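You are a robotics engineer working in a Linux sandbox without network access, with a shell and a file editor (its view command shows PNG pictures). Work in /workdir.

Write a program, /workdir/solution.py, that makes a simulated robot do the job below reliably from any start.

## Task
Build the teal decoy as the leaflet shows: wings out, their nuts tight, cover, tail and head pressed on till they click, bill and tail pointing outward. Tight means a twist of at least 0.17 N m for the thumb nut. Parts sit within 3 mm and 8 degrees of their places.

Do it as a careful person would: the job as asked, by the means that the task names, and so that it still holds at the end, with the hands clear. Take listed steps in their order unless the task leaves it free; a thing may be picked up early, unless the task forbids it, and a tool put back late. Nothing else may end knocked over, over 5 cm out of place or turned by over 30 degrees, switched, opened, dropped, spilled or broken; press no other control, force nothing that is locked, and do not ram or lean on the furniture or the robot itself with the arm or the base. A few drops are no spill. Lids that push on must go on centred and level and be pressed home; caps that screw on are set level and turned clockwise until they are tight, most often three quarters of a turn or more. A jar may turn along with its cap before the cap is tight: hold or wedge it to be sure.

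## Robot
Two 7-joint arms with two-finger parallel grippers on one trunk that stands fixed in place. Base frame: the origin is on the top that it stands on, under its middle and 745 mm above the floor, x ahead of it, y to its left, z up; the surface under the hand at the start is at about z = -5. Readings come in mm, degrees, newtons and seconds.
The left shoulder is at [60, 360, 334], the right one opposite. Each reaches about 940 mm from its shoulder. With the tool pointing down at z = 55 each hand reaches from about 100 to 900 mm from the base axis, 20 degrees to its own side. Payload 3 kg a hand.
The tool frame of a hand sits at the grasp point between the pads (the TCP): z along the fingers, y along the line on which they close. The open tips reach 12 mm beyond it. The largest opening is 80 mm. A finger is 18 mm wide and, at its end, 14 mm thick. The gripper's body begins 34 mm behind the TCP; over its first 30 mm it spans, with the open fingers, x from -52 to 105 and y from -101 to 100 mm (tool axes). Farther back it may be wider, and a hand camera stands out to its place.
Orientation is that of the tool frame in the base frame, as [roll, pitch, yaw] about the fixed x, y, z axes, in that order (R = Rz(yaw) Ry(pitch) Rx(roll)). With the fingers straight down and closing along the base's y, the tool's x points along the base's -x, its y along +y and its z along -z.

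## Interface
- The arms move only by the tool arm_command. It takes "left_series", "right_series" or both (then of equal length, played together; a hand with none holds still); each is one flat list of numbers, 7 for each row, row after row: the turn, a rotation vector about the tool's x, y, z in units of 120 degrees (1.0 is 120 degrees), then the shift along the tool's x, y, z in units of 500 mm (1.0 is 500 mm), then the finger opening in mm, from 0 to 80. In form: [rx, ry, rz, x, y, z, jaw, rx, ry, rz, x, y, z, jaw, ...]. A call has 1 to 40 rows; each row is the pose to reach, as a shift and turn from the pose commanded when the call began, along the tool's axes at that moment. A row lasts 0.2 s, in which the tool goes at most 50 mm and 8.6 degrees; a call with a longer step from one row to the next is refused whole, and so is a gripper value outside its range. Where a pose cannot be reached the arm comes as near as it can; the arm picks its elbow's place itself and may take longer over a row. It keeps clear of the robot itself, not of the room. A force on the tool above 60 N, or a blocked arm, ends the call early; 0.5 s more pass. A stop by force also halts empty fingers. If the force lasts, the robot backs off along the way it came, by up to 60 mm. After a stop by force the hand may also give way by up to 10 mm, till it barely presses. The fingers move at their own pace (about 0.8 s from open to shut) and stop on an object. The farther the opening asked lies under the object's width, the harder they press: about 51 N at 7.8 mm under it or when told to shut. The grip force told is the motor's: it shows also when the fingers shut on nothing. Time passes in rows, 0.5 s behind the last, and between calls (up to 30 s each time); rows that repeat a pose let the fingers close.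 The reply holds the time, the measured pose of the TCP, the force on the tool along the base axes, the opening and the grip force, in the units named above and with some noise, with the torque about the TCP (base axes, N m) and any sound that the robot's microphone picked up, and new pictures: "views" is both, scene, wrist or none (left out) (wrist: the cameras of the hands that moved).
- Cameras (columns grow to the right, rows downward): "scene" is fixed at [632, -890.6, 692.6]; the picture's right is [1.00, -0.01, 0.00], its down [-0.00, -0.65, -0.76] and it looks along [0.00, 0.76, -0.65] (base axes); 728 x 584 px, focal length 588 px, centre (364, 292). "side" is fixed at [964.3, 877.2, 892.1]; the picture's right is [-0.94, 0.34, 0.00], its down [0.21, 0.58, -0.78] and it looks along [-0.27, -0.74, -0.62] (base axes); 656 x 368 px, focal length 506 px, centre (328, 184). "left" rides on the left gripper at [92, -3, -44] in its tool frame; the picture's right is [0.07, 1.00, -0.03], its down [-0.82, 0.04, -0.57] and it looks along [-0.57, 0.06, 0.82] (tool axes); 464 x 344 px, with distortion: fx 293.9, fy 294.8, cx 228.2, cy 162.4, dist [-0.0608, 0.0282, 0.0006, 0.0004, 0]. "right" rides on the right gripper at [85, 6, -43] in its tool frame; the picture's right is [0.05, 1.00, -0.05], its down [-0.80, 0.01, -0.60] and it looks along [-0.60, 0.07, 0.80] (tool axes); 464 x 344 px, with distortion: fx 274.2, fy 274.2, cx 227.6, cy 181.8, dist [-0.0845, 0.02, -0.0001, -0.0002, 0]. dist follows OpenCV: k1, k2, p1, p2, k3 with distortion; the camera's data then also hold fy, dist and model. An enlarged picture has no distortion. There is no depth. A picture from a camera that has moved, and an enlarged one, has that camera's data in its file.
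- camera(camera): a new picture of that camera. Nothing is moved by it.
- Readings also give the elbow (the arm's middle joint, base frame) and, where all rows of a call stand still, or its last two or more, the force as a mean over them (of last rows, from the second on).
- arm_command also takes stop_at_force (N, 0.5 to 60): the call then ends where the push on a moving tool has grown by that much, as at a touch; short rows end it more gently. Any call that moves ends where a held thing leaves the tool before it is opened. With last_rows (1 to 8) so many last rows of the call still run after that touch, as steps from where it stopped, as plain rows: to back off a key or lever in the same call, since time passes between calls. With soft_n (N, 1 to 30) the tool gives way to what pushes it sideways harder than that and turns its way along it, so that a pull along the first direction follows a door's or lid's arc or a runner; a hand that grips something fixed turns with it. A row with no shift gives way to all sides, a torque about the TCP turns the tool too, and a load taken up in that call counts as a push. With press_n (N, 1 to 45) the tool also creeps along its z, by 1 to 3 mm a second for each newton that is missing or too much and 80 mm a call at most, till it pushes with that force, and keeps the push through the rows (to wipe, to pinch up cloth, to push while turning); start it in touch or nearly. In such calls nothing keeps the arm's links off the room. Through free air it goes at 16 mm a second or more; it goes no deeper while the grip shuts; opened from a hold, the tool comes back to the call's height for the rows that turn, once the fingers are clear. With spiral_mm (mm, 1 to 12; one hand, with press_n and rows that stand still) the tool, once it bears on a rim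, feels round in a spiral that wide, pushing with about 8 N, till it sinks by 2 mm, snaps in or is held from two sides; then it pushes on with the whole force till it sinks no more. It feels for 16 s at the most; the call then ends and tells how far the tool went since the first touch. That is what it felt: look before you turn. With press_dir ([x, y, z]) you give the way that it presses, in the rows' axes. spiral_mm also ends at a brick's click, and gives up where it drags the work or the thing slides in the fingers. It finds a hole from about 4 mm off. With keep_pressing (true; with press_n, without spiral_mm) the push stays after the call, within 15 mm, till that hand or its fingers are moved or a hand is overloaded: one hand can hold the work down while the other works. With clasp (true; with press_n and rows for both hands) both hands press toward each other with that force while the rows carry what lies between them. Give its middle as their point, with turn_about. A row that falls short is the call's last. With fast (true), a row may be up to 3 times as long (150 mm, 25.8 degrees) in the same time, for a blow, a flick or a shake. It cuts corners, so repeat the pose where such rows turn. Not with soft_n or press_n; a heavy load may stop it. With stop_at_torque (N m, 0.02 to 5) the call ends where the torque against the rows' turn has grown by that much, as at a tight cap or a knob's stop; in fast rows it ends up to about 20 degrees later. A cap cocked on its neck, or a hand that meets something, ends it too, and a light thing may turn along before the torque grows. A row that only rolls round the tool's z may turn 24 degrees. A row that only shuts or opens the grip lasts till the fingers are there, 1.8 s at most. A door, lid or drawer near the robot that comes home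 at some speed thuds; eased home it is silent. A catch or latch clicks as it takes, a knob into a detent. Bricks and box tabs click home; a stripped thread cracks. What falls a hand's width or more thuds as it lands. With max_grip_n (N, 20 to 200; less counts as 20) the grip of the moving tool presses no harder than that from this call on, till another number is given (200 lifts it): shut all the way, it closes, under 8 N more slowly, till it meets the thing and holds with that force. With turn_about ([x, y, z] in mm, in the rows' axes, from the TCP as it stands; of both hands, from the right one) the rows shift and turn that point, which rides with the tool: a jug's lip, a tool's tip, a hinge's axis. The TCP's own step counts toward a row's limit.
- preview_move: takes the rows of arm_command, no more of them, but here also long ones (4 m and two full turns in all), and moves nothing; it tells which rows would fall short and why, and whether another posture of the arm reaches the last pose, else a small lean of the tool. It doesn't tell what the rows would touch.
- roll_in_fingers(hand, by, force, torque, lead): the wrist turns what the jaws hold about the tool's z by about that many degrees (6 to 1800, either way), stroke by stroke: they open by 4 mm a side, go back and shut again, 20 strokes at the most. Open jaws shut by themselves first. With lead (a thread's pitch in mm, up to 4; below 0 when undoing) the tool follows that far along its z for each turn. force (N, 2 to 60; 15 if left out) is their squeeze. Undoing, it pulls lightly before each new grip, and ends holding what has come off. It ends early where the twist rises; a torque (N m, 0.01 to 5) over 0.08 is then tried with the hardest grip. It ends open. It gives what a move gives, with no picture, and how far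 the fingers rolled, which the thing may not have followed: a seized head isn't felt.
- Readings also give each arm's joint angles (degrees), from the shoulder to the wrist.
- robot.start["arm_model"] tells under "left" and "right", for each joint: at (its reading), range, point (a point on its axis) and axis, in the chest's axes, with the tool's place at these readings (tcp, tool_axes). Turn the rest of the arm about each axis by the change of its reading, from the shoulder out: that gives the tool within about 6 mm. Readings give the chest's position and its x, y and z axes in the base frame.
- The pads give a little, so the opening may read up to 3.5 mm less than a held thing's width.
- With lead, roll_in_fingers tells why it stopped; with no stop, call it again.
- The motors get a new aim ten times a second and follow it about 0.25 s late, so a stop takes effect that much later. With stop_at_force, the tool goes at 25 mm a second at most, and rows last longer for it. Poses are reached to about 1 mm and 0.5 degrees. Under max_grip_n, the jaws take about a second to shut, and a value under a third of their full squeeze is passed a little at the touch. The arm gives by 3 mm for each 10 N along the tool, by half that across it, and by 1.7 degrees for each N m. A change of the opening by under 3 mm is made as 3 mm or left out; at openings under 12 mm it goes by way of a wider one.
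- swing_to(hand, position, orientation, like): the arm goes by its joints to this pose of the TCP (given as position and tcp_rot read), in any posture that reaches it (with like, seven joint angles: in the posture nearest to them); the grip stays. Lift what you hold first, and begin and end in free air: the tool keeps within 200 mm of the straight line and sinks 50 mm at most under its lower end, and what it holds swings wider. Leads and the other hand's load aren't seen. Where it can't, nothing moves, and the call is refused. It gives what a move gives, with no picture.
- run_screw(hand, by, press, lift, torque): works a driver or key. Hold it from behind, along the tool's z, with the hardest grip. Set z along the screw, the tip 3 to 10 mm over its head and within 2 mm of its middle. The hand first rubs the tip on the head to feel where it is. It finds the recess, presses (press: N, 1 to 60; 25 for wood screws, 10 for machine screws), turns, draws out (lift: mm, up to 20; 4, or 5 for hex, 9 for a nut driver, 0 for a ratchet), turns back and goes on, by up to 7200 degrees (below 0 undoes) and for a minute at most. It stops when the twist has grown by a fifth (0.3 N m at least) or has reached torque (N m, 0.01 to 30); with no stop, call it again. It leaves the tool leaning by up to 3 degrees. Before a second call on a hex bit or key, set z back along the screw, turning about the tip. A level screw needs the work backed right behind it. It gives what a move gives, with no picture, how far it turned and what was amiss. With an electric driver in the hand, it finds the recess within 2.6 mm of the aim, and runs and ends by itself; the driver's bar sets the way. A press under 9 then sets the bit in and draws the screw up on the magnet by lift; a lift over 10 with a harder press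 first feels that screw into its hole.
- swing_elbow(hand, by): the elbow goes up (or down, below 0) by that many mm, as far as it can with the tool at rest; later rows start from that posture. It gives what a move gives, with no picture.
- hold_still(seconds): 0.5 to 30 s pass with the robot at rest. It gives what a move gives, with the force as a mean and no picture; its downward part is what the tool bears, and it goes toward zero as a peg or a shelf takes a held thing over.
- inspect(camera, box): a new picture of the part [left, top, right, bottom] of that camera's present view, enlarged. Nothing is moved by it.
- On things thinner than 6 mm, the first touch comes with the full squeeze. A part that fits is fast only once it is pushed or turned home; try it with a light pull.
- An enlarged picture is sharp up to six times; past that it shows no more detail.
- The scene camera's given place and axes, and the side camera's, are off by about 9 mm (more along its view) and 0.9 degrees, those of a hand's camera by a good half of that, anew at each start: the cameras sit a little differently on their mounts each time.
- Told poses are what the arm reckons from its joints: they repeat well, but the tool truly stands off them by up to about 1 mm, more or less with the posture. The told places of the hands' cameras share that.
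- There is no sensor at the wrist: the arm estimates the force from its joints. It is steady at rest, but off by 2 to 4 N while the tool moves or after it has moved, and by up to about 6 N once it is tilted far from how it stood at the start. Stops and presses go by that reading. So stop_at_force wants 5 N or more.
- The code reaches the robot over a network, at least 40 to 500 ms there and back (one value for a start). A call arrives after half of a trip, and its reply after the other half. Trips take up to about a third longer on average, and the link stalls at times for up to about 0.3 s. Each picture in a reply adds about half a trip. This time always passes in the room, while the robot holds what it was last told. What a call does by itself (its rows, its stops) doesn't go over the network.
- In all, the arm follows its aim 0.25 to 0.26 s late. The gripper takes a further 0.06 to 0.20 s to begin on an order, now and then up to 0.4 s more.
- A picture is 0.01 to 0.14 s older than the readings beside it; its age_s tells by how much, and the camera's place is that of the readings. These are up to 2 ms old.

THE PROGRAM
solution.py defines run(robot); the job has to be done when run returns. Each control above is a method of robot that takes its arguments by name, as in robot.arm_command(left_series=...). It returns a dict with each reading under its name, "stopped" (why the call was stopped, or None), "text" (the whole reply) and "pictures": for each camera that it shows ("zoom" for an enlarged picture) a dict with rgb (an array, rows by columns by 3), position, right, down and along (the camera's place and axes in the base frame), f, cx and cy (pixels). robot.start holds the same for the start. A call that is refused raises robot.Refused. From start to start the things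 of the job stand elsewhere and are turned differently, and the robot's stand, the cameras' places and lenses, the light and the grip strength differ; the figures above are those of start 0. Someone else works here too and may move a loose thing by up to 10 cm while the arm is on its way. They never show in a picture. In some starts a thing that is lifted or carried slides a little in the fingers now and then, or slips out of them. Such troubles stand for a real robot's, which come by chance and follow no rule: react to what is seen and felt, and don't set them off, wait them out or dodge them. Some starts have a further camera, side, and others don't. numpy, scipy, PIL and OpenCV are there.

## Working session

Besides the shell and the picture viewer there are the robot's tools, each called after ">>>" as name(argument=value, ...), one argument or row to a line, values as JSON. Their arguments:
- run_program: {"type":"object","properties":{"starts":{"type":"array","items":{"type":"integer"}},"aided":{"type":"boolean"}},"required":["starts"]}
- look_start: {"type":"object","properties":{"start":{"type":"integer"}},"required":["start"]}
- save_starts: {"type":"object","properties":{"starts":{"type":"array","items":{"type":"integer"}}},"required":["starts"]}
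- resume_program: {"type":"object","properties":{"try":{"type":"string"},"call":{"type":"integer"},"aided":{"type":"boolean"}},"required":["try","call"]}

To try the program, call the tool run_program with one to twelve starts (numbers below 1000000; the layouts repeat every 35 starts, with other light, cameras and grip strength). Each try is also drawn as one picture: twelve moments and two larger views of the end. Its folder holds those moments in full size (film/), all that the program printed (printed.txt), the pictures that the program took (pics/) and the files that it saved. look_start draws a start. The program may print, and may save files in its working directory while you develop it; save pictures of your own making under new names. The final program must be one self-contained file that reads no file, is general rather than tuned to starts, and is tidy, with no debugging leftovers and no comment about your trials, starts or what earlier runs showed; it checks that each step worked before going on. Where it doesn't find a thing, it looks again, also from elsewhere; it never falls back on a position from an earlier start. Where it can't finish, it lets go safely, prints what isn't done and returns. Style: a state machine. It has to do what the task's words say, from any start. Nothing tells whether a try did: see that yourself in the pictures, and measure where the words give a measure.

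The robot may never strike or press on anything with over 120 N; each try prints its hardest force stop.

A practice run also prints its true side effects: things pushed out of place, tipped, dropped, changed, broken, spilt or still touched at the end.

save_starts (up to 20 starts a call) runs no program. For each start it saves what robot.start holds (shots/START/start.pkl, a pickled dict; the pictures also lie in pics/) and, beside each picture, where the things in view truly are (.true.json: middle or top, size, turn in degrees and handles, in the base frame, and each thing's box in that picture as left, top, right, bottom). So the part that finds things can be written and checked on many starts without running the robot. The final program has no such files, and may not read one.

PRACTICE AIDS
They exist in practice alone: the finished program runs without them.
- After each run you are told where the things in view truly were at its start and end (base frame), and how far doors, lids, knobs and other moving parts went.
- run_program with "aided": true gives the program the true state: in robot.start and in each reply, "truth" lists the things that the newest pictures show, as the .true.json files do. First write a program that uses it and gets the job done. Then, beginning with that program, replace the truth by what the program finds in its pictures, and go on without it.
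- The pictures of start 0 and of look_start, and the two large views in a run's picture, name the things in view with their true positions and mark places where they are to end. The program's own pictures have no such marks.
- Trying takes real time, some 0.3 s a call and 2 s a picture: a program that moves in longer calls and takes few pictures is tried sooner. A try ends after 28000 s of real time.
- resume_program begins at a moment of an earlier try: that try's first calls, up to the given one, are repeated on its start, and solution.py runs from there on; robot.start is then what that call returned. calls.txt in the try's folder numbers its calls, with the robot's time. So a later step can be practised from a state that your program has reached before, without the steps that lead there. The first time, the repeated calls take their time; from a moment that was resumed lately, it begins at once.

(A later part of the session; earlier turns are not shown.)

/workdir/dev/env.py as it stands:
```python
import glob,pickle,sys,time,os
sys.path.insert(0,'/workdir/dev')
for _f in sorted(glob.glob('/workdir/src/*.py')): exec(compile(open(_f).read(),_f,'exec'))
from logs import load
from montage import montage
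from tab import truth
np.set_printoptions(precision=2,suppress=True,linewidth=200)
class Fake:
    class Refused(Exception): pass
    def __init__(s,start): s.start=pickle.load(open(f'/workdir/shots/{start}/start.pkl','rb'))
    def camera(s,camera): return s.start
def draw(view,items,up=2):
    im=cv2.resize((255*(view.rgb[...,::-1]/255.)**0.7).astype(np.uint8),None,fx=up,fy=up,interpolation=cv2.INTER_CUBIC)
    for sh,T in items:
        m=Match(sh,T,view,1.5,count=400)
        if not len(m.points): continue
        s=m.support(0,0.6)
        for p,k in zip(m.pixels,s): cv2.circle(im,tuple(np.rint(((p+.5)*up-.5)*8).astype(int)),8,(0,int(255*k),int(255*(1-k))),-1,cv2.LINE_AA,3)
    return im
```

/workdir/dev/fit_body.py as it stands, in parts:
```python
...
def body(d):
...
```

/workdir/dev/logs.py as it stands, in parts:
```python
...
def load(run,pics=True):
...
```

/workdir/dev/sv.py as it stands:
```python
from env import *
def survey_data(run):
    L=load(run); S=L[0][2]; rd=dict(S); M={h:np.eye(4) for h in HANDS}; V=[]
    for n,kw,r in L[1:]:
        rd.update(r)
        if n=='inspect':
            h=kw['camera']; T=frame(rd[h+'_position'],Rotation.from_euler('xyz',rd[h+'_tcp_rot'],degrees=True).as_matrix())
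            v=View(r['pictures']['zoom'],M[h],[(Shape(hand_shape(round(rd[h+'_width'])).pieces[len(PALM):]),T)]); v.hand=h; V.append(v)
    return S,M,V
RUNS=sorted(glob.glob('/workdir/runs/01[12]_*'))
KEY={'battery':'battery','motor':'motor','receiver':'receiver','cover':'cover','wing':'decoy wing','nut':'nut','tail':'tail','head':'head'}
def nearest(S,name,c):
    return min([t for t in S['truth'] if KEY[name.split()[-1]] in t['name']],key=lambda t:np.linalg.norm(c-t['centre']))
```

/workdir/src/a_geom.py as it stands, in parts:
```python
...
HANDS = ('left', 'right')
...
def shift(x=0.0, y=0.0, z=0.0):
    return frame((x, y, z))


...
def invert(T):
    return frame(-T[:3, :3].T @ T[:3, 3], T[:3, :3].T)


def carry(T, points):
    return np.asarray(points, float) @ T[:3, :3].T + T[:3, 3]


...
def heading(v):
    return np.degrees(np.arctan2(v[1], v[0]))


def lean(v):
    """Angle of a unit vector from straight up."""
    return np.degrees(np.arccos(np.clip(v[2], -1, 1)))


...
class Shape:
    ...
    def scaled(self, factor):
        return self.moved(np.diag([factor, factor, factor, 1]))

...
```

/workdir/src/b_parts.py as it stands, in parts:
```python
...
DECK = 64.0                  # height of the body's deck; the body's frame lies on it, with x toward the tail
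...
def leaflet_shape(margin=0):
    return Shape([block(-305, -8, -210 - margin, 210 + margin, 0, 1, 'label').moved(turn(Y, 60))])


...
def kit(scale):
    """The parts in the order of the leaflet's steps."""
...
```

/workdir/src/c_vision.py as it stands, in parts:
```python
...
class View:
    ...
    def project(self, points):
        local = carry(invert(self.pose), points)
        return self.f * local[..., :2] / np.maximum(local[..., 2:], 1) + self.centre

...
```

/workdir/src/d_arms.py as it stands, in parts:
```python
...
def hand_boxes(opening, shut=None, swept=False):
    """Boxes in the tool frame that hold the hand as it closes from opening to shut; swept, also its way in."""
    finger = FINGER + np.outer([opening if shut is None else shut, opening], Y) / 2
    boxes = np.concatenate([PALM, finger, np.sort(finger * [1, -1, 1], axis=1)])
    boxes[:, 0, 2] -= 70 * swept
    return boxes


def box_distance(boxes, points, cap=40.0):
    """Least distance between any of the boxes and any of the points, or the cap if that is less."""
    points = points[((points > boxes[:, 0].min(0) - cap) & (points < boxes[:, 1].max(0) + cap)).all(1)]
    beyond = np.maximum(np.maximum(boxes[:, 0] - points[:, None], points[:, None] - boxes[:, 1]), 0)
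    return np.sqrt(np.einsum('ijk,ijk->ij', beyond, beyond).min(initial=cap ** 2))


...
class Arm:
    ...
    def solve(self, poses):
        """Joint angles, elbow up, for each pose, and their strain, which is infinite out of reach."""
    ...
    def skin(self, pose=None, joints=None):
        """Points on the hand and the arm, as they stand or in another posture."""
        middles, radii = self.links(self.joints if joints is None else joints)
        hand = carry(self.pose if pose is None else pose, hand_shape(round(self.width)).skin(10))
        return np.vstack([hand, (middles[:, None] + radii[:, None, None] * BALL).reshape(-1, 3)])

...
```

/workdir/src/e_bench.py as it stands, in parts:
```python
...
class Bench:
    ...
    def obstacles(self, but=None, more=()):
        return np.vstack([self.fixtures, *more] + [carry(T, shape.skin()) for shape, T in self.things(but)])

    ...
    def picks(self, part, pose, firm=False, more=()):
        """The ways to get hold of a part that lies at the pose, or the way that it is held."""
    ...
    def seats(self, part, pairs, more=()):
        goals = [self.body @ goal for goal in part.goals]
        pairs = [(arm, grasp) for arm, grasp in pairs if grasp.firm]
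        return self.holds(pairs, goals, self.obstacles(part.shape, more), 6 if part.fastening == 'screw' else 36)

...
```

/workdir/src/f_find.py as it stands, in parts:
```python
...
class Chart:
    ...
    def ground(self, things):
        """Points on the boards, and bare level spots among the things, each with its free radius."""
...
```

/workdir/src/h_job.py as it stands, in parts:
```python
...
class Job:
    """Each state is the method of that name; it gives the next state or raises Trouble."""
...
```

```bash
cd /workdir && cat runs/013_start20/out.txt | cut -c1-420
```

```text
SURVEY   #2 t=0
   calibrated 0.6455658677187557 1.0227662346103255 [626.32  52.65  55.66]
   found right wing 0.69 [ 526.87 -234.74    8.12] 1
   found left wing 0.72 [ 679.34 -153.58    2.5 ] 1
   found cover 0.61 [524.8  363.72  20.99] 7
   found head 0.55 [432.53 258.33  18.25] 108
   found tail 0.61 [426.42 434.52  18.7 ] 0
   found battery 0.52 [627.28 326.47  30.88] 1
   found motor 0.54 [579.69 449.79  22.94] 1
   found receiver 0.48 [572.91 257.86  20.29] 175
   found right nut 0.62 [ 535.63 -163.77    9.17] 3
   found left nut 0.59 [ 639.48 -277.76    9.66] 3
CHOOSE   #65 t=143
EXAMINE battery  #65 t=143
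   examined 0.81 [627.43 325.92  31.3 ] 0.0
PLAN battery  #69 t=184
   plan False [('left', 0.3, 40.0, 0), ('left', 1.2, 2.7, 0)]
PICK battery  #69 t=184
   last look 0.82 [ 0.47  0.1  -0.09 -0.1   0.12 -0.1 ]
   took 27.9 28.453356646859255 [-2.  -2.4 -1. ] (0.6218428840668551, 0.1419666456368032)
ALIGN battery  #75 t=196
   body merit 0.68 [-0.81 -0.38  0.05  0.   -0.01  0.  ]
   body merit 0.61 [ 0.26  0.65 -0.64 -0.01 -0.01 -0.03]
   held merit 0.76 0.75 [ 0.1  -0.31 -0.07 -0.23  0.25 -0.07]
SEAT battery  #80 t=209
      [81 arm_command] stopped in row 36 (left hand): the force on the tool changed by as much as was asked; the commanded pose now lies on the row's line, as far along as the tool got
   short 0.7 [-0.9  2.   0.9] [-0.02 -0.12  0.11] [ 0.64 -0.42  0.71]
CHECK battery  #84 t=221
   body merit 0.68 [ 0.02  0.12  0.17  0.04 -0.    0.06]
   body merit 0.62 [ 1.02  0.93 -0.58 -0.   -0.02 -0.09]
   check 0.72 [ 0.22  0.44  0.73  0.03  0.2  -0.1 ]
CHOOSE battery  #86 t=221
EXAMINE motor  #86 t=221
   examined 0.71 [580.08 448.36  24.99] 0.3
PLAN motor  #90 t=232
   plan False [('left', 0.4, 16.6, 0), ('left', 1.5, 2.1, 0)]
PICK motor  #90 t=232
   last look 0.77 [ 0.01 -0.28  0.34 -0.    0.01 -0.03]
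   took 33.0 33.39331756002712 [-1.7  2.4  1.1] (0.1981647890272144, 0.20572725987206023)
ALIGN motor  #96 t=246
   body merit 0.60 [ 0.14 -0.04 -0.24  0.01 -0.01  0.01]
   body merit 0.55 [ 0.85  0.84 -0.47 -0.04 -0.02 -0.06]
   held merit 0.75 0.75 [ 0.16 -0.31 -0.41 -0.09 -0.07  0.05]
SEAT motor  #102 t=263
      [103 arm_command] stopped in row 29 (left hand): the force on the tool changed by as much as was asked; the commanded pose now lies on the row's line, as far along as the tool got
   short 0.8 [-2.  -1.1 -1.4] [ 0.27 -0.17  0.02] [ 0.49 -0.19  0.79]
CHECK motor  #106 t=273
   body merit 0.58 [ 0.05  0.04  0.22  0.02 -0.    0.1 ]
   body merit 0.54 [ 0.77  0.95 -0.35 -0.04 -0.04 -0.03]
   check 0.75 [-0.52 -0.17  0.6   0.17  0.26 -0.31]
CHOOSE motor  #108 t=273
EXAMINE receiver  #108 t=273
   examined 0.79 [574.1  256.63  20.87] 0.1
PLAN receiver  #113 t=289
   plan False [('left', 0.3, 28.2, 0), ('left', 1.2, 2.7, 0)]
PICK receiver  #113 t=289
   last look 0.79 [ 0.22 -0.01 -0.18  0.04  0.17  0.03]
   took 24.4 25.54870054056593 [-1.6 -0.3  0.9] (0.8023423709591548, 0.12565512919750185)
ALIGN receiver  #119 t=304
   body merit 0.50 [ 0.16 -0.46  0.11  0.02  0.    0.06]
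   body merit 0.49 [ 0.7   0.8  -0.08 -0.02  0.    0.01]
   held merit 0.77 0.77 [-0.27  0.09  0.58  0.06  0.27 -0.19]
SEAT receiver  #126 t=324
      [127 arm_command] stopped in row 24 (left hand): the force on the tool changed by as much as was asked; the commanded pose now lies on the row's line, as far along as the tool got
   short 0.4 [-2.5  2.7  0.7] [-0.03 -0.31  0.01] [ 0.19 -0.05  0.42]
CHECK receiver  #130 t=333
   body merit 0.53 [0.17 0.47 0.7  0.   0.   0.13]
   body merit 0.50 [ 1.1   1.12 -0.31 -0.06  0.01  0.05]
   check 0.76 [ 0.29  0.18  0.58  0.01 -0.65 -0.17]
CHOOSE receiver  #132 t=333
EXAMINE cover  #132 t=333
   examined 0.80 [528.98 365.96  15.22] 0.5
PLAN cover  #136 t=344
   plan False [('left', 1.3, 7.6, 0), ('left', 1.5, 4.3, 0)]
PICK cover  #136 t=344
   last look 0.77 [ 0.04 -0.17 -0.04  0.26  0.06  0.01]
   took 50.2 51.08717341878576 [-1.7  0.9 -1.2] (0.6674897147630566, 0.42035799728021894)
ALIGN cover  #142 t=358
   body merit 0.58 [ 0.01 -0.2   0.16  0.02  0.01  0.01]
   body merit 0.46 [ 0.87  0.59 -0.3  -0.01  0.   -0.12]
   held merit 0.72 0.72 [-0.11 -0.05  0.21  0.38  0.33 -0.13]
SEAT cover  #148 t=375
      [149 arm_command] stopped in row 18 (left hand): the force on the tool changed by as much as was asked; the commanded pose now lies on the row's line, as far along as the tool got
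   short 1.5 [-2.   1.3  0.6] [ 0.23 -0.22 -0.07] [0.36 0.53 1.47]
   press [-3.   1.9  5.8] [0.46 0.43 1.17] 50.2
   press [-4.7  2.7 10.1] [0.56 0.43 1.07] 50.2
   press [-7.   3.7 14.5] [0.66 0.43 0.97] 50.2
   press [-10.4   5.4  20.8] [0.66 0.43 1.07] 50.2
   press [-12.5   6.7  24.6] [0.76 0.53 0.67] 50.2
      [155 arm_command] heard: snap
   press [-16.1   9.   29.4] [ 0.36  0.63 -0.13] 50.2
   press [-16.    8.2  32.7] [ 0.56  0.53 -0.13] 50.2
   press [-18.8  10.8  39.5] [ 0.86  0.33 -0.23] 50.2
CHECK cover  #160 t=395
   body merit 0.55 [ 0.7   0.16  0.15  0.    0.   -0.16]
   body merit 0.61 [ 1.59  0.18 -0.47 -0.02  0.01 -0.16]
   check 0.57 [-0.15 -0.09 -0.01 -0.22  0.04 -0.04]
CHOOSE cover  #162 t=395
EXAMINE right wing  #162 t=395
   examined 0.74 [ 526.51 -234.57    7.61] 0.6
PLAN right wing  #167 t=412
   plan False [('left', 1.1, 3.8, 1), ('left', 1.1, 3.7, 0)]
PICK right wing  #167 t=412
   last look 0.79 [-1.71 -0.11  0.5  -0.03  0.07  0.04]
   took 26.4 27.379452100518414 [-2.7  1.1 -1.6] (0.2685407468950581, 0.4050927901806475)
ALIGN right wing  #176 t=435
   body merit 0.56 [ 0.96  0.65 -0.2   0.    0.   -0.14]
   body merit 0.56 [ 1.43  0.24  0.05 -0.    0.   -0.25]
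   held merit 0.73 0.73 [ 0.37 -0.2   0.14 -0.1   0.04 -0.16]
SEAT right wing  #182 t=453
      [183 arm_command] stopped in row 22 (left hand): the force on the tool changed by as much as was asked; the commanded pose now lies on the row's line, as far along as the tool got
   short -0.4 [-2.1 -0.7 -0.1] [ 0.26 -0.41  0.  ] [ 0.52 -0.25 -0.4 ]
CHECK right wing  #186 t=462
   body merit 0.63 [ 0.12  0.21 -0.26  0.   -0.    0.05]
   body merit 0.61 [ 0.48 -0.16  0.09 -0.   -0.   -0.15]
   check 0.68 [ 0.23 -0.63  0.51 -3.5  -0.19 -0.09]
CHOOSE right wing  #188 t=462
EXAMINE left wing  #188 t=462
   examined 0.74 [ 679.54 -154.28    2.28] 0.2
PLAN left wing  #194 t=481
   plan False [('right', 1.8, 1.6, 0), ('right', 1.1, 3.7, 0)]
PICK left wing  #194 t=481
   last look 0.80 [-0.26  0.4   0.14  0.05 -0.06  0.11]
   took 26.4 27.379452100518414 [ 0.3  0.7 -0.4] (0.8800135791814074, 0.2993391031384869)
ALIGN left wing  #200 t=492
   body merit 0.50 [ 1.38 -0.08 -0.1   0.   -0.   -0.21]
   body merit 0.48 [-0.11 -0.54  0.33 -0.01 -0.   -0.02]
   held merit 0.67 0.67 [ 0.07  0.17 -0.55 -0.2  -0.07 -0.34]
SEAT left wing  #206 t=510
      [207 arm_command] stopped in row 22 (right hand): the force on the tool changed by as much as was asked; the commanded pose now lies on the row's line, as far along as the tool got
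   short -0.0 [-1.1  0.3  1. ] [ 0.07 -0.05  0.09] [ 0.18  0.77 -0.03]
CHECK left wing  #210 t=519
   body merit 0.46 [-1.42 -0.44  0.45 -0.   -0.    0.16]
   body merit 0.54 [-0.22 -0.19 -0.02  0.01  0.   -0.07]
   check 0.66 [0.25 0.21 0.75 3.56 0.3  0.31]
CHOOSE left wing  #212 t=519
EXAMINE right nut  #212 t=519
   examined 0.77 [ 535.75 -164.28    8.92] 0.1
PLAN right nut  #216 t=530
   plan False [('right', 0.7, 7.5, 0), ('right', 0.9, 4.9, 0)]
PICK right nut  #216 t=530
   last look 0.81 [ 0.13 -0.27  0.11 -0.03  0.02 -0.14]
   took 23.1 24.71003222818546 [-0.8  1.4  2.9] (0.6203535819409135, 0.31131811839960405)
ALIGN right nut  #222 t=542
   body merit 0.43 [-0.2  -0.58 -0.41  0.01 -0.04  0.8 ]
   body merit 0.39 [-1.81  1.05 -0.1   0.01  0.02  0.23]
Trouble: the body is not where it was
GIVE_UP right nut  #227 t=558
```

View /workdir/runs/013_start20/film.png

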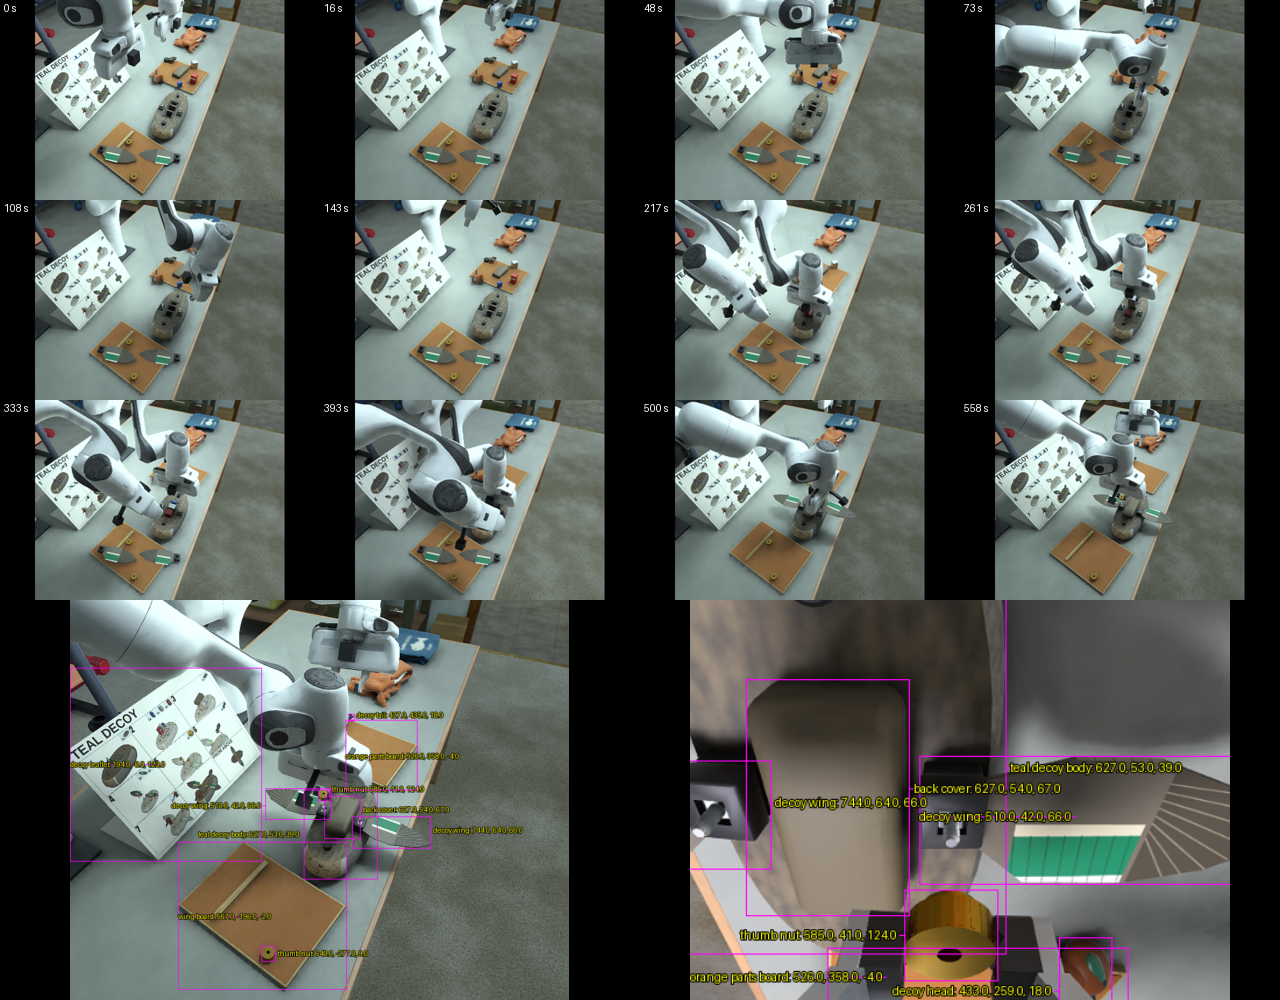

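```bash
cd /workdir && cat runs/013_start12/out.txt | grep -v "found\|stopped in row" | cut -c1-220 | sed -n '28,200p'
```

```text
   took 33.0 33.439885863647525 [-1.  -1.9  2.6] (0.7646448894501696, 0.1723808096659166)
ALIGN motor  #99 t=273
   body merit 0.60 [ 0.15 -0.29 -0.38  0.01 -0.   -0.02]
   body merit 0.55 [ 0.12 -0.97 -0.66 -0.03  0.01 -0.03]
   held merit 0.76 0.76 [ 0.02  0.1  -0.24 -0.42  0.14 -0.17]
SEAT motor  #105 t=291
   short 0.4 [-1.7 -0.8  0.1] [ 0.16 -0.18  0.07] [ 0.35 -0.57  0.41]
CHECK motor  #109 t=302
   body merit 0.62 [ 0.02 -0.14  0.03  0.02 -0.01 -0.07]
   body merit 0.53 [ 0.02 -0.75 -0.4  -0.04  0.01 -0.01]
   check 0.78 [-0.41 -0.05  0.58 -0.06  0.18  0.  ]
CHOOSE motor  #111 t=302
EXAMINE receiver  #111 t=302
   examined 0.80 [688.75 390.8   19.1 ] 0.1
PLAN receiver  #115 t=313
   plan False [('left', 0.4, 16.0, 0), ('left', 1.2, 2.8, 0)]
PICK receiver  #115 t=313
   last look 0.81 [-0.26 -0.11  0.03 -0.07  0.09 -0.03]
   took 24.6 25.58432921512757 [-1.4 -1.9  0.3] (0.3805905794409474, 0.4361195726759925)
ALIGN receiver  #121 t=328
   body merit 0.56 [ 0.13 -0.41  0.08  0.   -0.    0.01]
   body merit 0.46 [ 0.11 -1.06 -0.19 -0.02 -0.   -0.19]
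   held merit 0.80 0.80 [-0.54 -0.13  0.17 -0.07  0.09 -0.19]
SEAT receiver  #127 t=346
   short 0.7 [-1.4 -0.8  1.4] [ 0.1  -0.26  0.03] [0.7  0.29 0.66]
CHECK receiver  #131 t=355
   body merit 0.57 [-0.03  0.16  0.18  0.01 -0.   -0.14]
   body merit 0.52 [ 0.12 -0.71 -0.33 -0.03 -0.   -0.2 ]
   check 0.79 [-0.14  0.32  0.55 -0.24 -0.66 -0.  ]
CHOOSE receiver  #133 t=355
EXAMINE cover  #133 t=355
   examined 0.82 [558.16 342.25  25.1 ] 0.1
PLAN cover  #138 t=372
   plan False [('left', 1.8, 5.1, 15), ('left', 3.1, 3.3, 15)]
PICK cover  #138 t=372
   last look 0.81 [-0.06 -0.21  0.05 -0.01  0.03 -0.05]
   took 50.4 51.15841650502891 [-2.7 -0.4  1. ] (0.38199778463712153, 0.3096310177189438)
ALIGN cover  #144 t=387
   body merit 0.61 [ 0.29  0.12  0.03  0.   -0.   -0.03]
   body merit 0.50 [ 0.29 -0.23 -0.43 -0.   -0.02 -0.08]
   held merit 0.76 0.75 [ 0.19 -0.08 -0.02  0.3  -0.1  -0.19]
SEAT cover  #149 t=402
   short 1.3 [ 0.2 -2.3  2.1] [ 0.13 -0.23  0.1 ] [-0.11  0.36  1.34]
   press [-0.9 -1.5  5.7] [0.29 0.36 1.14] 50.4
   press [-1.6 -2.1 12. ] [0.39 0.36 1.04] 50.4
   press [-3.7 -1.5 16.6] [0.59 0.26 0.84] 50.4
   press [-6.3 -0.3 23.1] [0.89 0.06 0.74] 50.4
   press [-5.6 -1.2 25.9] [0.89 0.06 0.64] 50.4
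      [156 arm_command] heard: snap
   press [-5.7 -1.5 27.9] [ 0.79 -0.04 -0.36] 50.4
   press [-8.3  0.1 36.5] [ 1.39 -0.34 -0.06] 50.4
   press [-6.7 -0.7 38.9] [ 1.49 -0.44 -0.06] 50.4
CHECK cover  #161 t=422
   body merit 0.63 [ 0.75  0.35 -0.17 -0.02 -0.   -0.29]
   body merit 0.67 [ 0.13 -0.64 -0.1  -0.    0.01 -0.21]
   check 0.75 [ 0.08 -0.04  0.03 -0.51 -0.09 -0.03]
CHOOSE cover  #163 t=422
EXAMINE left wing  #163 t=422
   examined 0.76 [ 562.64 -135.98   18.62] 0.3
PLAN left wing  #169 t=440
Trouble: there is no way to handle the left wing
GIVE_UP left wing  #169 t=440
```

```bash
cd /workdir && cat > dev/t15.py <<'E'
from sv import *
cal=pickle.load(open('tmp/cal2.pkl','rb')); F=pickle.load(open('tmp/found.pkl','rb')); GR=pickle.load(open('tmp/ground.pkl','rb'))
def setup(run):
    job=Job(Fake(int(run.split('start')[1]))); b=job.bench; B,k,_=cal[run]; b.body,b.hull,b.parts,b.table=B,b.hull.scaled(k),kit(k),B[2,3]-DECK*k
    b.fixtures=np.vstack([carry(shift(290),leaflet_shape(5).skin(10)),GR[run][0]]); b.spots=GR[run][1]; S=load(run,False)[0][2]
    for p in b.parts: p.pose=F[run][p.name]; c=carry(p.pose,p.shape.middle); p.pose[:3,3]+=nearest(S,p.name,c)['centre']-c
    return job,b,k
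if __name__=='__main__':
  for st,name in ((2,'motor'),(30,'motor'),(12,'left wing'),(14,'left wing'),(4,'right wing'),(7,'left wing'),(12,'left nut')):
    run=[r for r in RUNS if r.endswith('start%d'%st)][0]; job,b,k=setup(run)
    for p in b.parts:
        if p.name==name: break
        if 'wing' not in p.name: p.pose,p.mounted=b.body@p.goals[0],True
    print(st,name,'scale %.3f'%k,'at',p.pose[:3,3],'lean %.0f'%lean(p.pose[:3,2]),'table %.1f'%b.table,'body',b.body[:3,3],heading(b.body[:3,0]))
    P=b.picks(p,p.pose); print('  picks',[(h.arm.name[0],h.grasp.firm,round(h.room,1)) for h in P[:8]],len(P))
    Sx=b.seats(p,[(a,g) for a in b.arms for g in p.grasps]); print('  seats',[(h.arm.name[0],round(h.room,1)) for h in Sx[:8]],len(Sx))
    for nm,pose in (('pick',p.pose),('seat',b.body@p.goals[0])):
      for g in p.grasps:
        if g.firm and g.pose[2,2]<-0.99:
            T=pose@g.pose; bx=hand_boxes(g.width+6,g.width,True)
            print('   ',nm,g.pose[:3,3],[('%.1f'%a.solve([T])[1][0],a.solve([T])[0][0][[3,6]].round()) for a in b.arms],'fix %.1f'%box_distance(bx,carry(invert(T),b.fixtures)),'all %.1f'%box_distance(bx,carry(invert(T),b.obstacles(p.shape))),'low %.1f'%(T[2,3]+(bx*T[2,:3]).min(1).sum(1).min()-b.table))
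E
python3 dev/t15.py 2>&1 | sed 's/np.float64//g; s/array//g'
```

```text
2 motor scale 1.003 at [737.33 369.76   5.84] lean 1 table -7.7 body [547.67  52.78  56.53] 0.9161861586872004
  picks [('l', True, (31.3)), ('l', False, (19.8)), ('l', True, (37.3)), ('l', True, (37.3)), ('l', True, (30.5)), ('l', False, (19.6)), ('l', False, (6.7)), ('l', False, (19.6))] 43
  seats [] 0
    pick [ 0.    0.   46.82] [('0.3', ([ 97., -63.])), ('inf', ([ 18., 109.]))] fix 37.4 all 31.3 low 47.9
    pick [ 0.    0.   46.82] [('inf', ([ 97., 117.])), ('inf', ([ 18., -71.]))] fix 37.4 all 31.3 low 47.9
    pick [ 0.    0.   46.82] [('0.4', ([  97., -153.])), ('inf', ([  18., -161.]))] fix 37.3 all 37.3 low 47.8
    pick [ 0.    0.   46.82] [('0.3', ([97., 27.])), ('inf', ([18., 19.]))] fix 37.3 all 37.3 low 47.8
    seat [ 0.    0.   46.82] [('0.3', ([120.,  35.])), ('0.3', ([105.,  42.]))] fix 40.0 all 0.8 low 71.2
    seat [ 0.    0.   46.82] [('0.4', ([ 120., -145.])), ('0.4', ([ 105., -138.]))] fix 40.0 all 0.8 low 71.2
    seat [ 0.    0.   46.82] [('0.3', ([120., -55.])), ('inf', ([105., 132.]))] fix 40.0 all 0.0 low 71.2
    seat [ 0.    0.   46.82] [('inf', ([120., 125.])), ('0.3', ([105., -48.]))] fix 40.0 all 0.0 low 71.2
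30 motor scale 0.962 at [695.37 303.16  11.74] lean 2 table -0.7 body [687.7  -41.06  60.9 ] -86.64733802240009
  picks [('l', True, (32.6)), ('l', False, (17.2)), ('l', True, (32.6)), ('l', False, (17.2)), ('l', True, (34.7)), ('l', False, (17.9)), ('l', True, (32.0)), ('l', True, (31.0))] 45
  seats [] 0
    pick [ 0.   0.  45.2] [('0.3', ([104., -98.])), ('inf', ([  22., -210.]))] fix 34.1 all 32.6 low 44.6
    pick [ 0.   0.  45.2] [('0.6', ([104.,  82.])), ('inf', ([ 22., -30.]))] fix 34.1 all 32.6 low 44.6
    pick [ 0.   0.  45.2] [('1.2', ([ 104., -188.])), ('inf', ([  22., -120.]))] fix 34.8 all 34.7 low 45.3
    pick [ 0.   0.  45.2] [('0.3', ([104.,  -8.])), ('inf', ([22., 60.]))] fix 34.8 all 34.7 low 45.3
    seat [ 0.   0.  45.2] [('0.4', ([ 73., -52.])), ('inf', ([ 90., 115.]))] fix 40.0 all 0.0 low 68.1
    seat [ 0.   0.  45.2] [('inf', ([ 73., 128.])), ('0.3', ([ 90., -65.]))] fix 40.0 all 0.0 low 68.1
    seat [ 0.   0.  45.2] [('0.5', ([  73., -142.])), ('0.4', ([  90., -155.]))] fix 40.0 all 0.0 low 68.1
    seat [ 0.   0.  45.2] [('0.4', ([73., 38.])), ('0.3', ([90., 25.]))] fix 40.0 all 0.0 low 68.1
12 left wing scale 1.027 at [ 636.29 -124.     11.47] lean 1 table 0.3 body [590.08  81.7   65.97] 95.72228595944631
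  picks [] 0
  seats [('l', (3.7)), ('r', (3.7)), ('l', (3.7)), ('r', (3.7)), ('l', (6.7)), ('r', (6.7)), ('l', (6.7)), ('r', (6.7))] 24
    pick [ 0.    0.   15.21] [('0.5', ([  70., -135.])), ('0.5', ([ 109., -158.]))] fix 3.7 all 0.0 low 14.2
    pick [ 0.    0.   15.21] [('0.5', ([70., 45.])), ('0.3', ([109.,  22.]))] fix 3.7 all 0.0 low 14.2
    pick [ 0.    0.   18.29] [('0.5', ([  70., -135.])), ('0.5', ([ 109., -158.]))] fix 6.8 all 0.0 low 17.3
    pick [ 0.    0.   18.29] [('0.5', ([70., 45.])), ('0.3', ([109.,  22.]))] fix 6.8 all 0.0 low 17.3
    seat [ 0.    0.   15.21] [('0.3', ([106.,  34.])), ('0.4', ([83., 33.]))] fix 40.0 all 3.7 low 76.8
    seat [ 0.    0.   15.21] [('0.4', ([ 106., -146.])), ('0.4', ([  83., -147.]))] fix 40.0 all 3.7 low 76.8
    seat [ 0.    0.   18.29] [('0.3', ([106.,  34.])), ('0.4', ([83., 33.]))] fix 40.0 all 6.7 low 79.9
    seat [ 0.    0.   18.29] [('0.4', ([ 106., -146.])), ('0.4', ([  83., -147.]))] fix 40.0 all 6.7 low 79.9
14 left wing scale 1.000 at [ 721.27 -133.78   -6.92] lean 2 table -7.7 body [492.33  79.63  56.33] -106.38350434355739
  picks [] 0
  seats [('r', (3.5)), ('l', (3.5)), ('r', (3.5)), ('l', (3.5)), ('r', (6.4)), ('l', (6.4)), ('r', (6.4)), ('l', (6.4))] 24
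    pick [ 0.  0. 15.] [('inf', ([ 26., 128.])), ('0.4', ([ 86., -70.]))] fix 0.0 all 0.0 low 3.3
    pick [ 0.  0. 15.] [('inf', ([ 26., -52.])), ('inf', ([ 86., 110.]))] fix 0.0 all 0.0 low 3.3
    pick [ 0.  0. 18.] [('inf', ([ 26., 128.])), ('0.4', ([ 86., -70.]))] fix 0.0 all 0.0 low 6.3
    pick [ 0.  0. 18.] [('inf', ([ 26., -52.])), ('inf', ([ 86., 110.]))] fix 0.0 all 0.0 low 6.3
    seat [ 0.  0. 15.] [('0.5', ([ 143., -160.])), ('0.3', ([ 115., -110.]))] fix 40.0 all 3.5 low 74.7
    seat [ 0.  0. 15.] [('0.4', ([143.,  20.])), ('0.4', ([115.,  70.]))] fix 40.0 all 3.5 low 74.7
    seat [ 0.  0. 18.] [('0.5', ([ 143., -161.])), ('0.3', ([ 115., -111.]))] fix 40.0 all 6.4 low 77.7
    seat [ 0.  0. 18.] [('0.4', ([143.,  19.])), ('0.4', ([115.,  69.]))] fix 40.0 all 6.4 low 77.7
4 right wing scale 1.002 at [ 457.73 -385.47    2.73] lean 22 table -3.5 body [501.34  39.04  60.58] -43.67678914645684
  picks [] 0
  seats [('r', (3.5)), ('l', (3.5)), ('l', (3.5)), ('r', (3.5)), ('r', (6.4)), ('l', (6.4)), ('l', (6.4)), ('r', (6.4))] 26
    pick [ 0.    0.   15.02] [('inf', ([11., 48.])), ('0.8', ([147., -56.]))] fix 3.5 all 3.5 low -2.3
    pick [ 0.    0.   15.02] [('inf', ([  11., -132.])), ('inf', ([147., 124.]))] fix 3.5 all 3.5 low -2.3
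    pick [ 0.    0.   18.02] [('inf', ([10., 48.])), ('0.8', ([147., -55.]))] fix 6.4 all 6.4 low 0.5
    pick [ 0.    0.   18.02] [('inf', ([  10., -132.])), ('inf', ([147., 125.]))] fix 6.4 all 6.4 low 0.5
    seat [ 0.    0.   15.02] [('0.3', ([ 128., -100.])), ('0.8', ([ 107., -180.]))] fix 40.0 all 3.5 low 74.8
    seat [ 0.    0.   15.02] [('0.6', ([128.,  80.])), ('0.3', ([107.,  -0.]))] fix 40.0 all 3.5 low 74.8
    seat [ 0.    0.   18.02] [('0.3', ([ 128., -100.])), ('0.8', ([ 107., -180.]))] fix 40.0 all 6.4 low 77.8
    seat [ 0.    0.   18.02] [('0.5', ([128.,  80.])), ('0.3', ([107.,  -0.]))] fix 40.0 all 6.4 low 77.8
7 left wing scale 0.988 at [ 503.39 -181.88   10.85] lean 3 table -4.1 body [601.96 -18.74  59.12] 19.472171389132214
  picks [] 0
  seats [('r', (3.4)), ('l', (3.4)), ('r', (6.2)), ('l', (6.2)), ('r', (3.4)), ('r', (6.2)), ('l', (2.2)), ('r', (2.2))] 19
    pick [ 0.   0.  14.9] [('0.4', ([85., 32.])), ('0.4', ([138.,  41.]))] fix 6.7 all 0.0 low 17.2
    pick [ 0.   0.  14.9] [('0.5', ([  85., -148.])), ('0.4', ([ 138., -139.]))] fix 6.7 all 0.0 low 17.2
    pick [ 0.    0.   17.87] [('0.4', ([85., 32.])), ('0.4', ([138.,  41.]))] fix 9.7 all 0.0 low 20.1
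    pick [ 0.    0.   17.87] [('0.5', ([  85., -148.])), ('0.4', ([ 138., -139.]))] fix 9.7 all 0.0 low 20.1
    seat [ 0.   0.  14.9] [('0.3', ([ 92., -31.])), ('1.5', ([110., 101.]))] fix 40.0 all 3.4 low 73.7
    seat [ 0.   0.  14.9] [('inf', ([  92., -211.])), ('0.3', ([110., -79.]))] fix 40.0 all 3.4 low 73.7
    seat [ 0.    0.   17.87] [('0.3', ([ 92., -31.])), ('1.5', ([110., 101.]))] fix 40.0 all 6.2 low 76.7
    seat [ 0.    0.   17.87] [('inf', ([  92., -211.])), ('0.3', ([110., -79.]))] fix 40.0 all 6.2 low 76.7
12 left nut scale 1.027 at [ 737.08 -312.64   12.  ] lean 90 table 0.3 body [590.08  81.7   65.97] 95.72228595944631
  picks [('r', False, (6.1)), ('r', False, (6.1)), ('r', False, (6.1)), ('r', False, (6.1)), ('r', False, (3.9)), ('r', False, (3.9)), ('r', False, (3.9)), ('r', False, (3.9))] 16
  seats [('l', (4.9)), ('l', (4.9)), ('l', (4.9)), ('l', (4.9)), ('l', (4.9)), ('l', (4.9)), ('l', (4.9)), ('l', (4.9))] 24
    pick [ 0.    0.   18.81] [('inf', ([15., 57.])), ('inf', ([ 39., -42.]))] fix 23.4 all 0.0 low -94.0
    pick [ 0.    0.   18.81] [('inf', ([  15., -123.])), ('inf', ([  39., -222.]))] fix 23.4 all 23.4 low -94.0
    pick [ 0.    0.   18.81] [('inf', ([15., 83.])), ('inf', ([ 39., -72.]))] fix 22.3 all 15.4 low -96.2
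    pick [ 0.    0.   18.81] [('inf', ([ 15., -97.])), ('inf', ([ 39., 108.]))] fix 22.3 all 22.3 low -96.2
    pick [ 0.    0.   18.81] [('inf', ([ 15., 113.])), ('inf', ([  39., -102.]))] fix 21.2 all 21.2 low -109.7
    pick [ 0.    0.   18.81] [('inf', ([ 15., -67.])), ('inf', ([39., 78.]))] fix 21.2 all 21.2 low -69.4
    pick [ 0.    0.   18.81] [('inf', ([  15., -213.])), ('inf', ([  39., -132.]))] fix 21.0 all 0.0 low -110.9
    pick [ 0.    0.   18.81] [('inf', ([ 15., -33.])), ('inf', ([39., 48.]))] fix 21.0 all 0.0 low -44.8
    pick [ 0.    0.   18.81] [('inf', ([  15., -179.])), ('inf', ([  39., -162.]))] fix 21.1 all 21.1 low -108.1
    pick [ 0.    0.   18.81] [('inf', ([15.,  1.])), ('inf', ([39., 18.]))] fix 21.1 all 21.1 low -72.7
    pick [ 0.    0.   18.81] [('inf', ([  15., -149.])), ('inf', ([  39., -192.]))] fix 21.8 all 21.8 low -103.6
    pick [ 0.    0.   18.81] [('inf', ([15., 31.])), ('inf', ([ 39., -12.]))] fix 21.8 all 20.1 low -97.1
    seat [ 0.    0.   18.81] [('0.3', ([107.,  34.])), ('0.3', ([83., 33.]))] fix 40.0 all 9.6 low 94.4
    seat [ 0.    0.   18.81] [('0.4', ([ 107., -146.])), ('0.4', ([  83., -147.]))] fix 40.0 all 9.6 low 94.4
    seat [ 0.    0.   18.81] [('0.4', ([107.,  64.])), ('0.3', ([83.,  3.]))] fix 40.0 all 6.2 low 94.4
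    seat [ 0.    0.   18.81] [('0.3', ([ 107., -116.])), ('0.7', ([  83., -177.]))] fix 40.0 all 6.2 low 94.4
    seat [ 0.    0.   18.81] [('0.9', ([107.,  94.])), ('0.3', ([ 83., -27.]))] fix 40.0 all 4.9 low 94.4
    seat [ 0.    0.   18.81] [('0.3', ([107., -86.])), ('inf', ([  83., -207.]))] fix 40.0 all 4.9 low 94.4
    seat [ 0.    0.   18.81] [('inf', ([107., 124.])), ('0.3', ([ 83., -57.]))] fix 40.0 all 4.9 low 94.4
    seat [ 0.    0.   18.81] [('0.3', ([107., -56.])), ('inf', ([ 83., 123.]))] fix 40.0 all 4.9 low 94.4
    seat [ 0.    0.   18.81] [('inf', ([ 107., -206.])), ('0.3', ([ 83., -87.]))] fix 40.0 all 4.9 low 94.4
    seat [ 0.    0.   18.81] [('0.3', ([107., -26.])), ('0.9', ([83., 93.]))] fix 40.0 all 4.9 low 94.4
    seat [ 0.    0.   18.81] [('0.6', ([ 107., -176.])), ('0.3', ([  83., -117.]))] fix 40.0 all 6.2 low 94.4
    seat [ 0.    0.   18.81] [('0.3', ([107.,   4.])), ('0.4', ([83., 63.]))] fix 40.0 all 6.2 low 94.4
```

```bash
cd /workdir && cat dev/montage.py dev/logs.py && cat > dev/t16.py <<'E'
from t15 import *
ims=[]
for st,name in ((12,'left wing'),(14,'left wing'),(4,'right wing'),(7,'left wing')):
    run=[r for r in RUNS if r.endswith('start%d'%st)][0]; job,b,k=setup(run); p=[q for q in b.parts if q.name==name][0]
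    S,M,V=survey_data(run)
    for h in HANDS: M[h][:]=cal[run][2][h]
    c=p.pose[:3,3]
    vs=sorted(V,key=lambda v:np.abs((v.project(c)-v.size/2)/v.size).max())[:2]
    for v in vs:
        px=v.project(c); ims.append(cv2.getRectSubPix(np.ascontiguousarray(v.rgb[...,::-1]),(300,260),tuple(map(float,px))))
cv2.imwrite('tmp/w.png',np.vstack([np.hstack(ims[0::2]),np.hstack(ims[1::2])]))
E
python3 dev/t16.py
```

```text
import sys,cv2,numpy as np
def montage(files,out,cols=3,w=640,labels=None):
    ims=[]
    for i,f in enumerate(files):
        im=cv2.imread(f) if isinstance(f,str) else f
        im=cv2.resize(im,(w,int(im.shape[0]*w/im.shape[1])),interpolation=cv2.INTER_AREA if w<im.shape[1] else cv2.INTER_CUBIC)
        lab=labels[i] if labels else (f[-40:] if isinstance(f,str) else str(i))
        cv2.putText(im,lab,(4,14),0,0.45,(0,255,255),1)
        ims.append(im)
    h=max(i.shape[0] for i in ims)
    rows=(len(ims)+cols-1)//cols
    M=np.zeros((rows*h,cols*w,3),np.uint8)
    for i,im in enumerate(ims):
        M[(i//cols)*h:(i//cols)*h+im.shape[0],(i%cols)*w:(i%cols+1)*w]=im
    cv2.imwrite(out,M)
if __name__=='__main__':
    montage(sys.argv[4:],sys.argv[1],int(sys.argv[2]),int(sys.argv[3]))
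import pickle,cv2,glob
def load(run,pics=True):
    if isinstance(run,int): run=glob.glob(f'/workdir/runs/{run:03d}_*')[0]
    out=[]
    with open(run+'/log.pkl','rb') as f:
        while True:
            try: n,kw,r=pickle.load(f)
            except EOFError: break
            if pics:
                for v in r.get('pictures',{}).values(): v['rgb']=cv2.imdecode(v['rgb'],1)
            out.append((n,kw,r))
    return out
```

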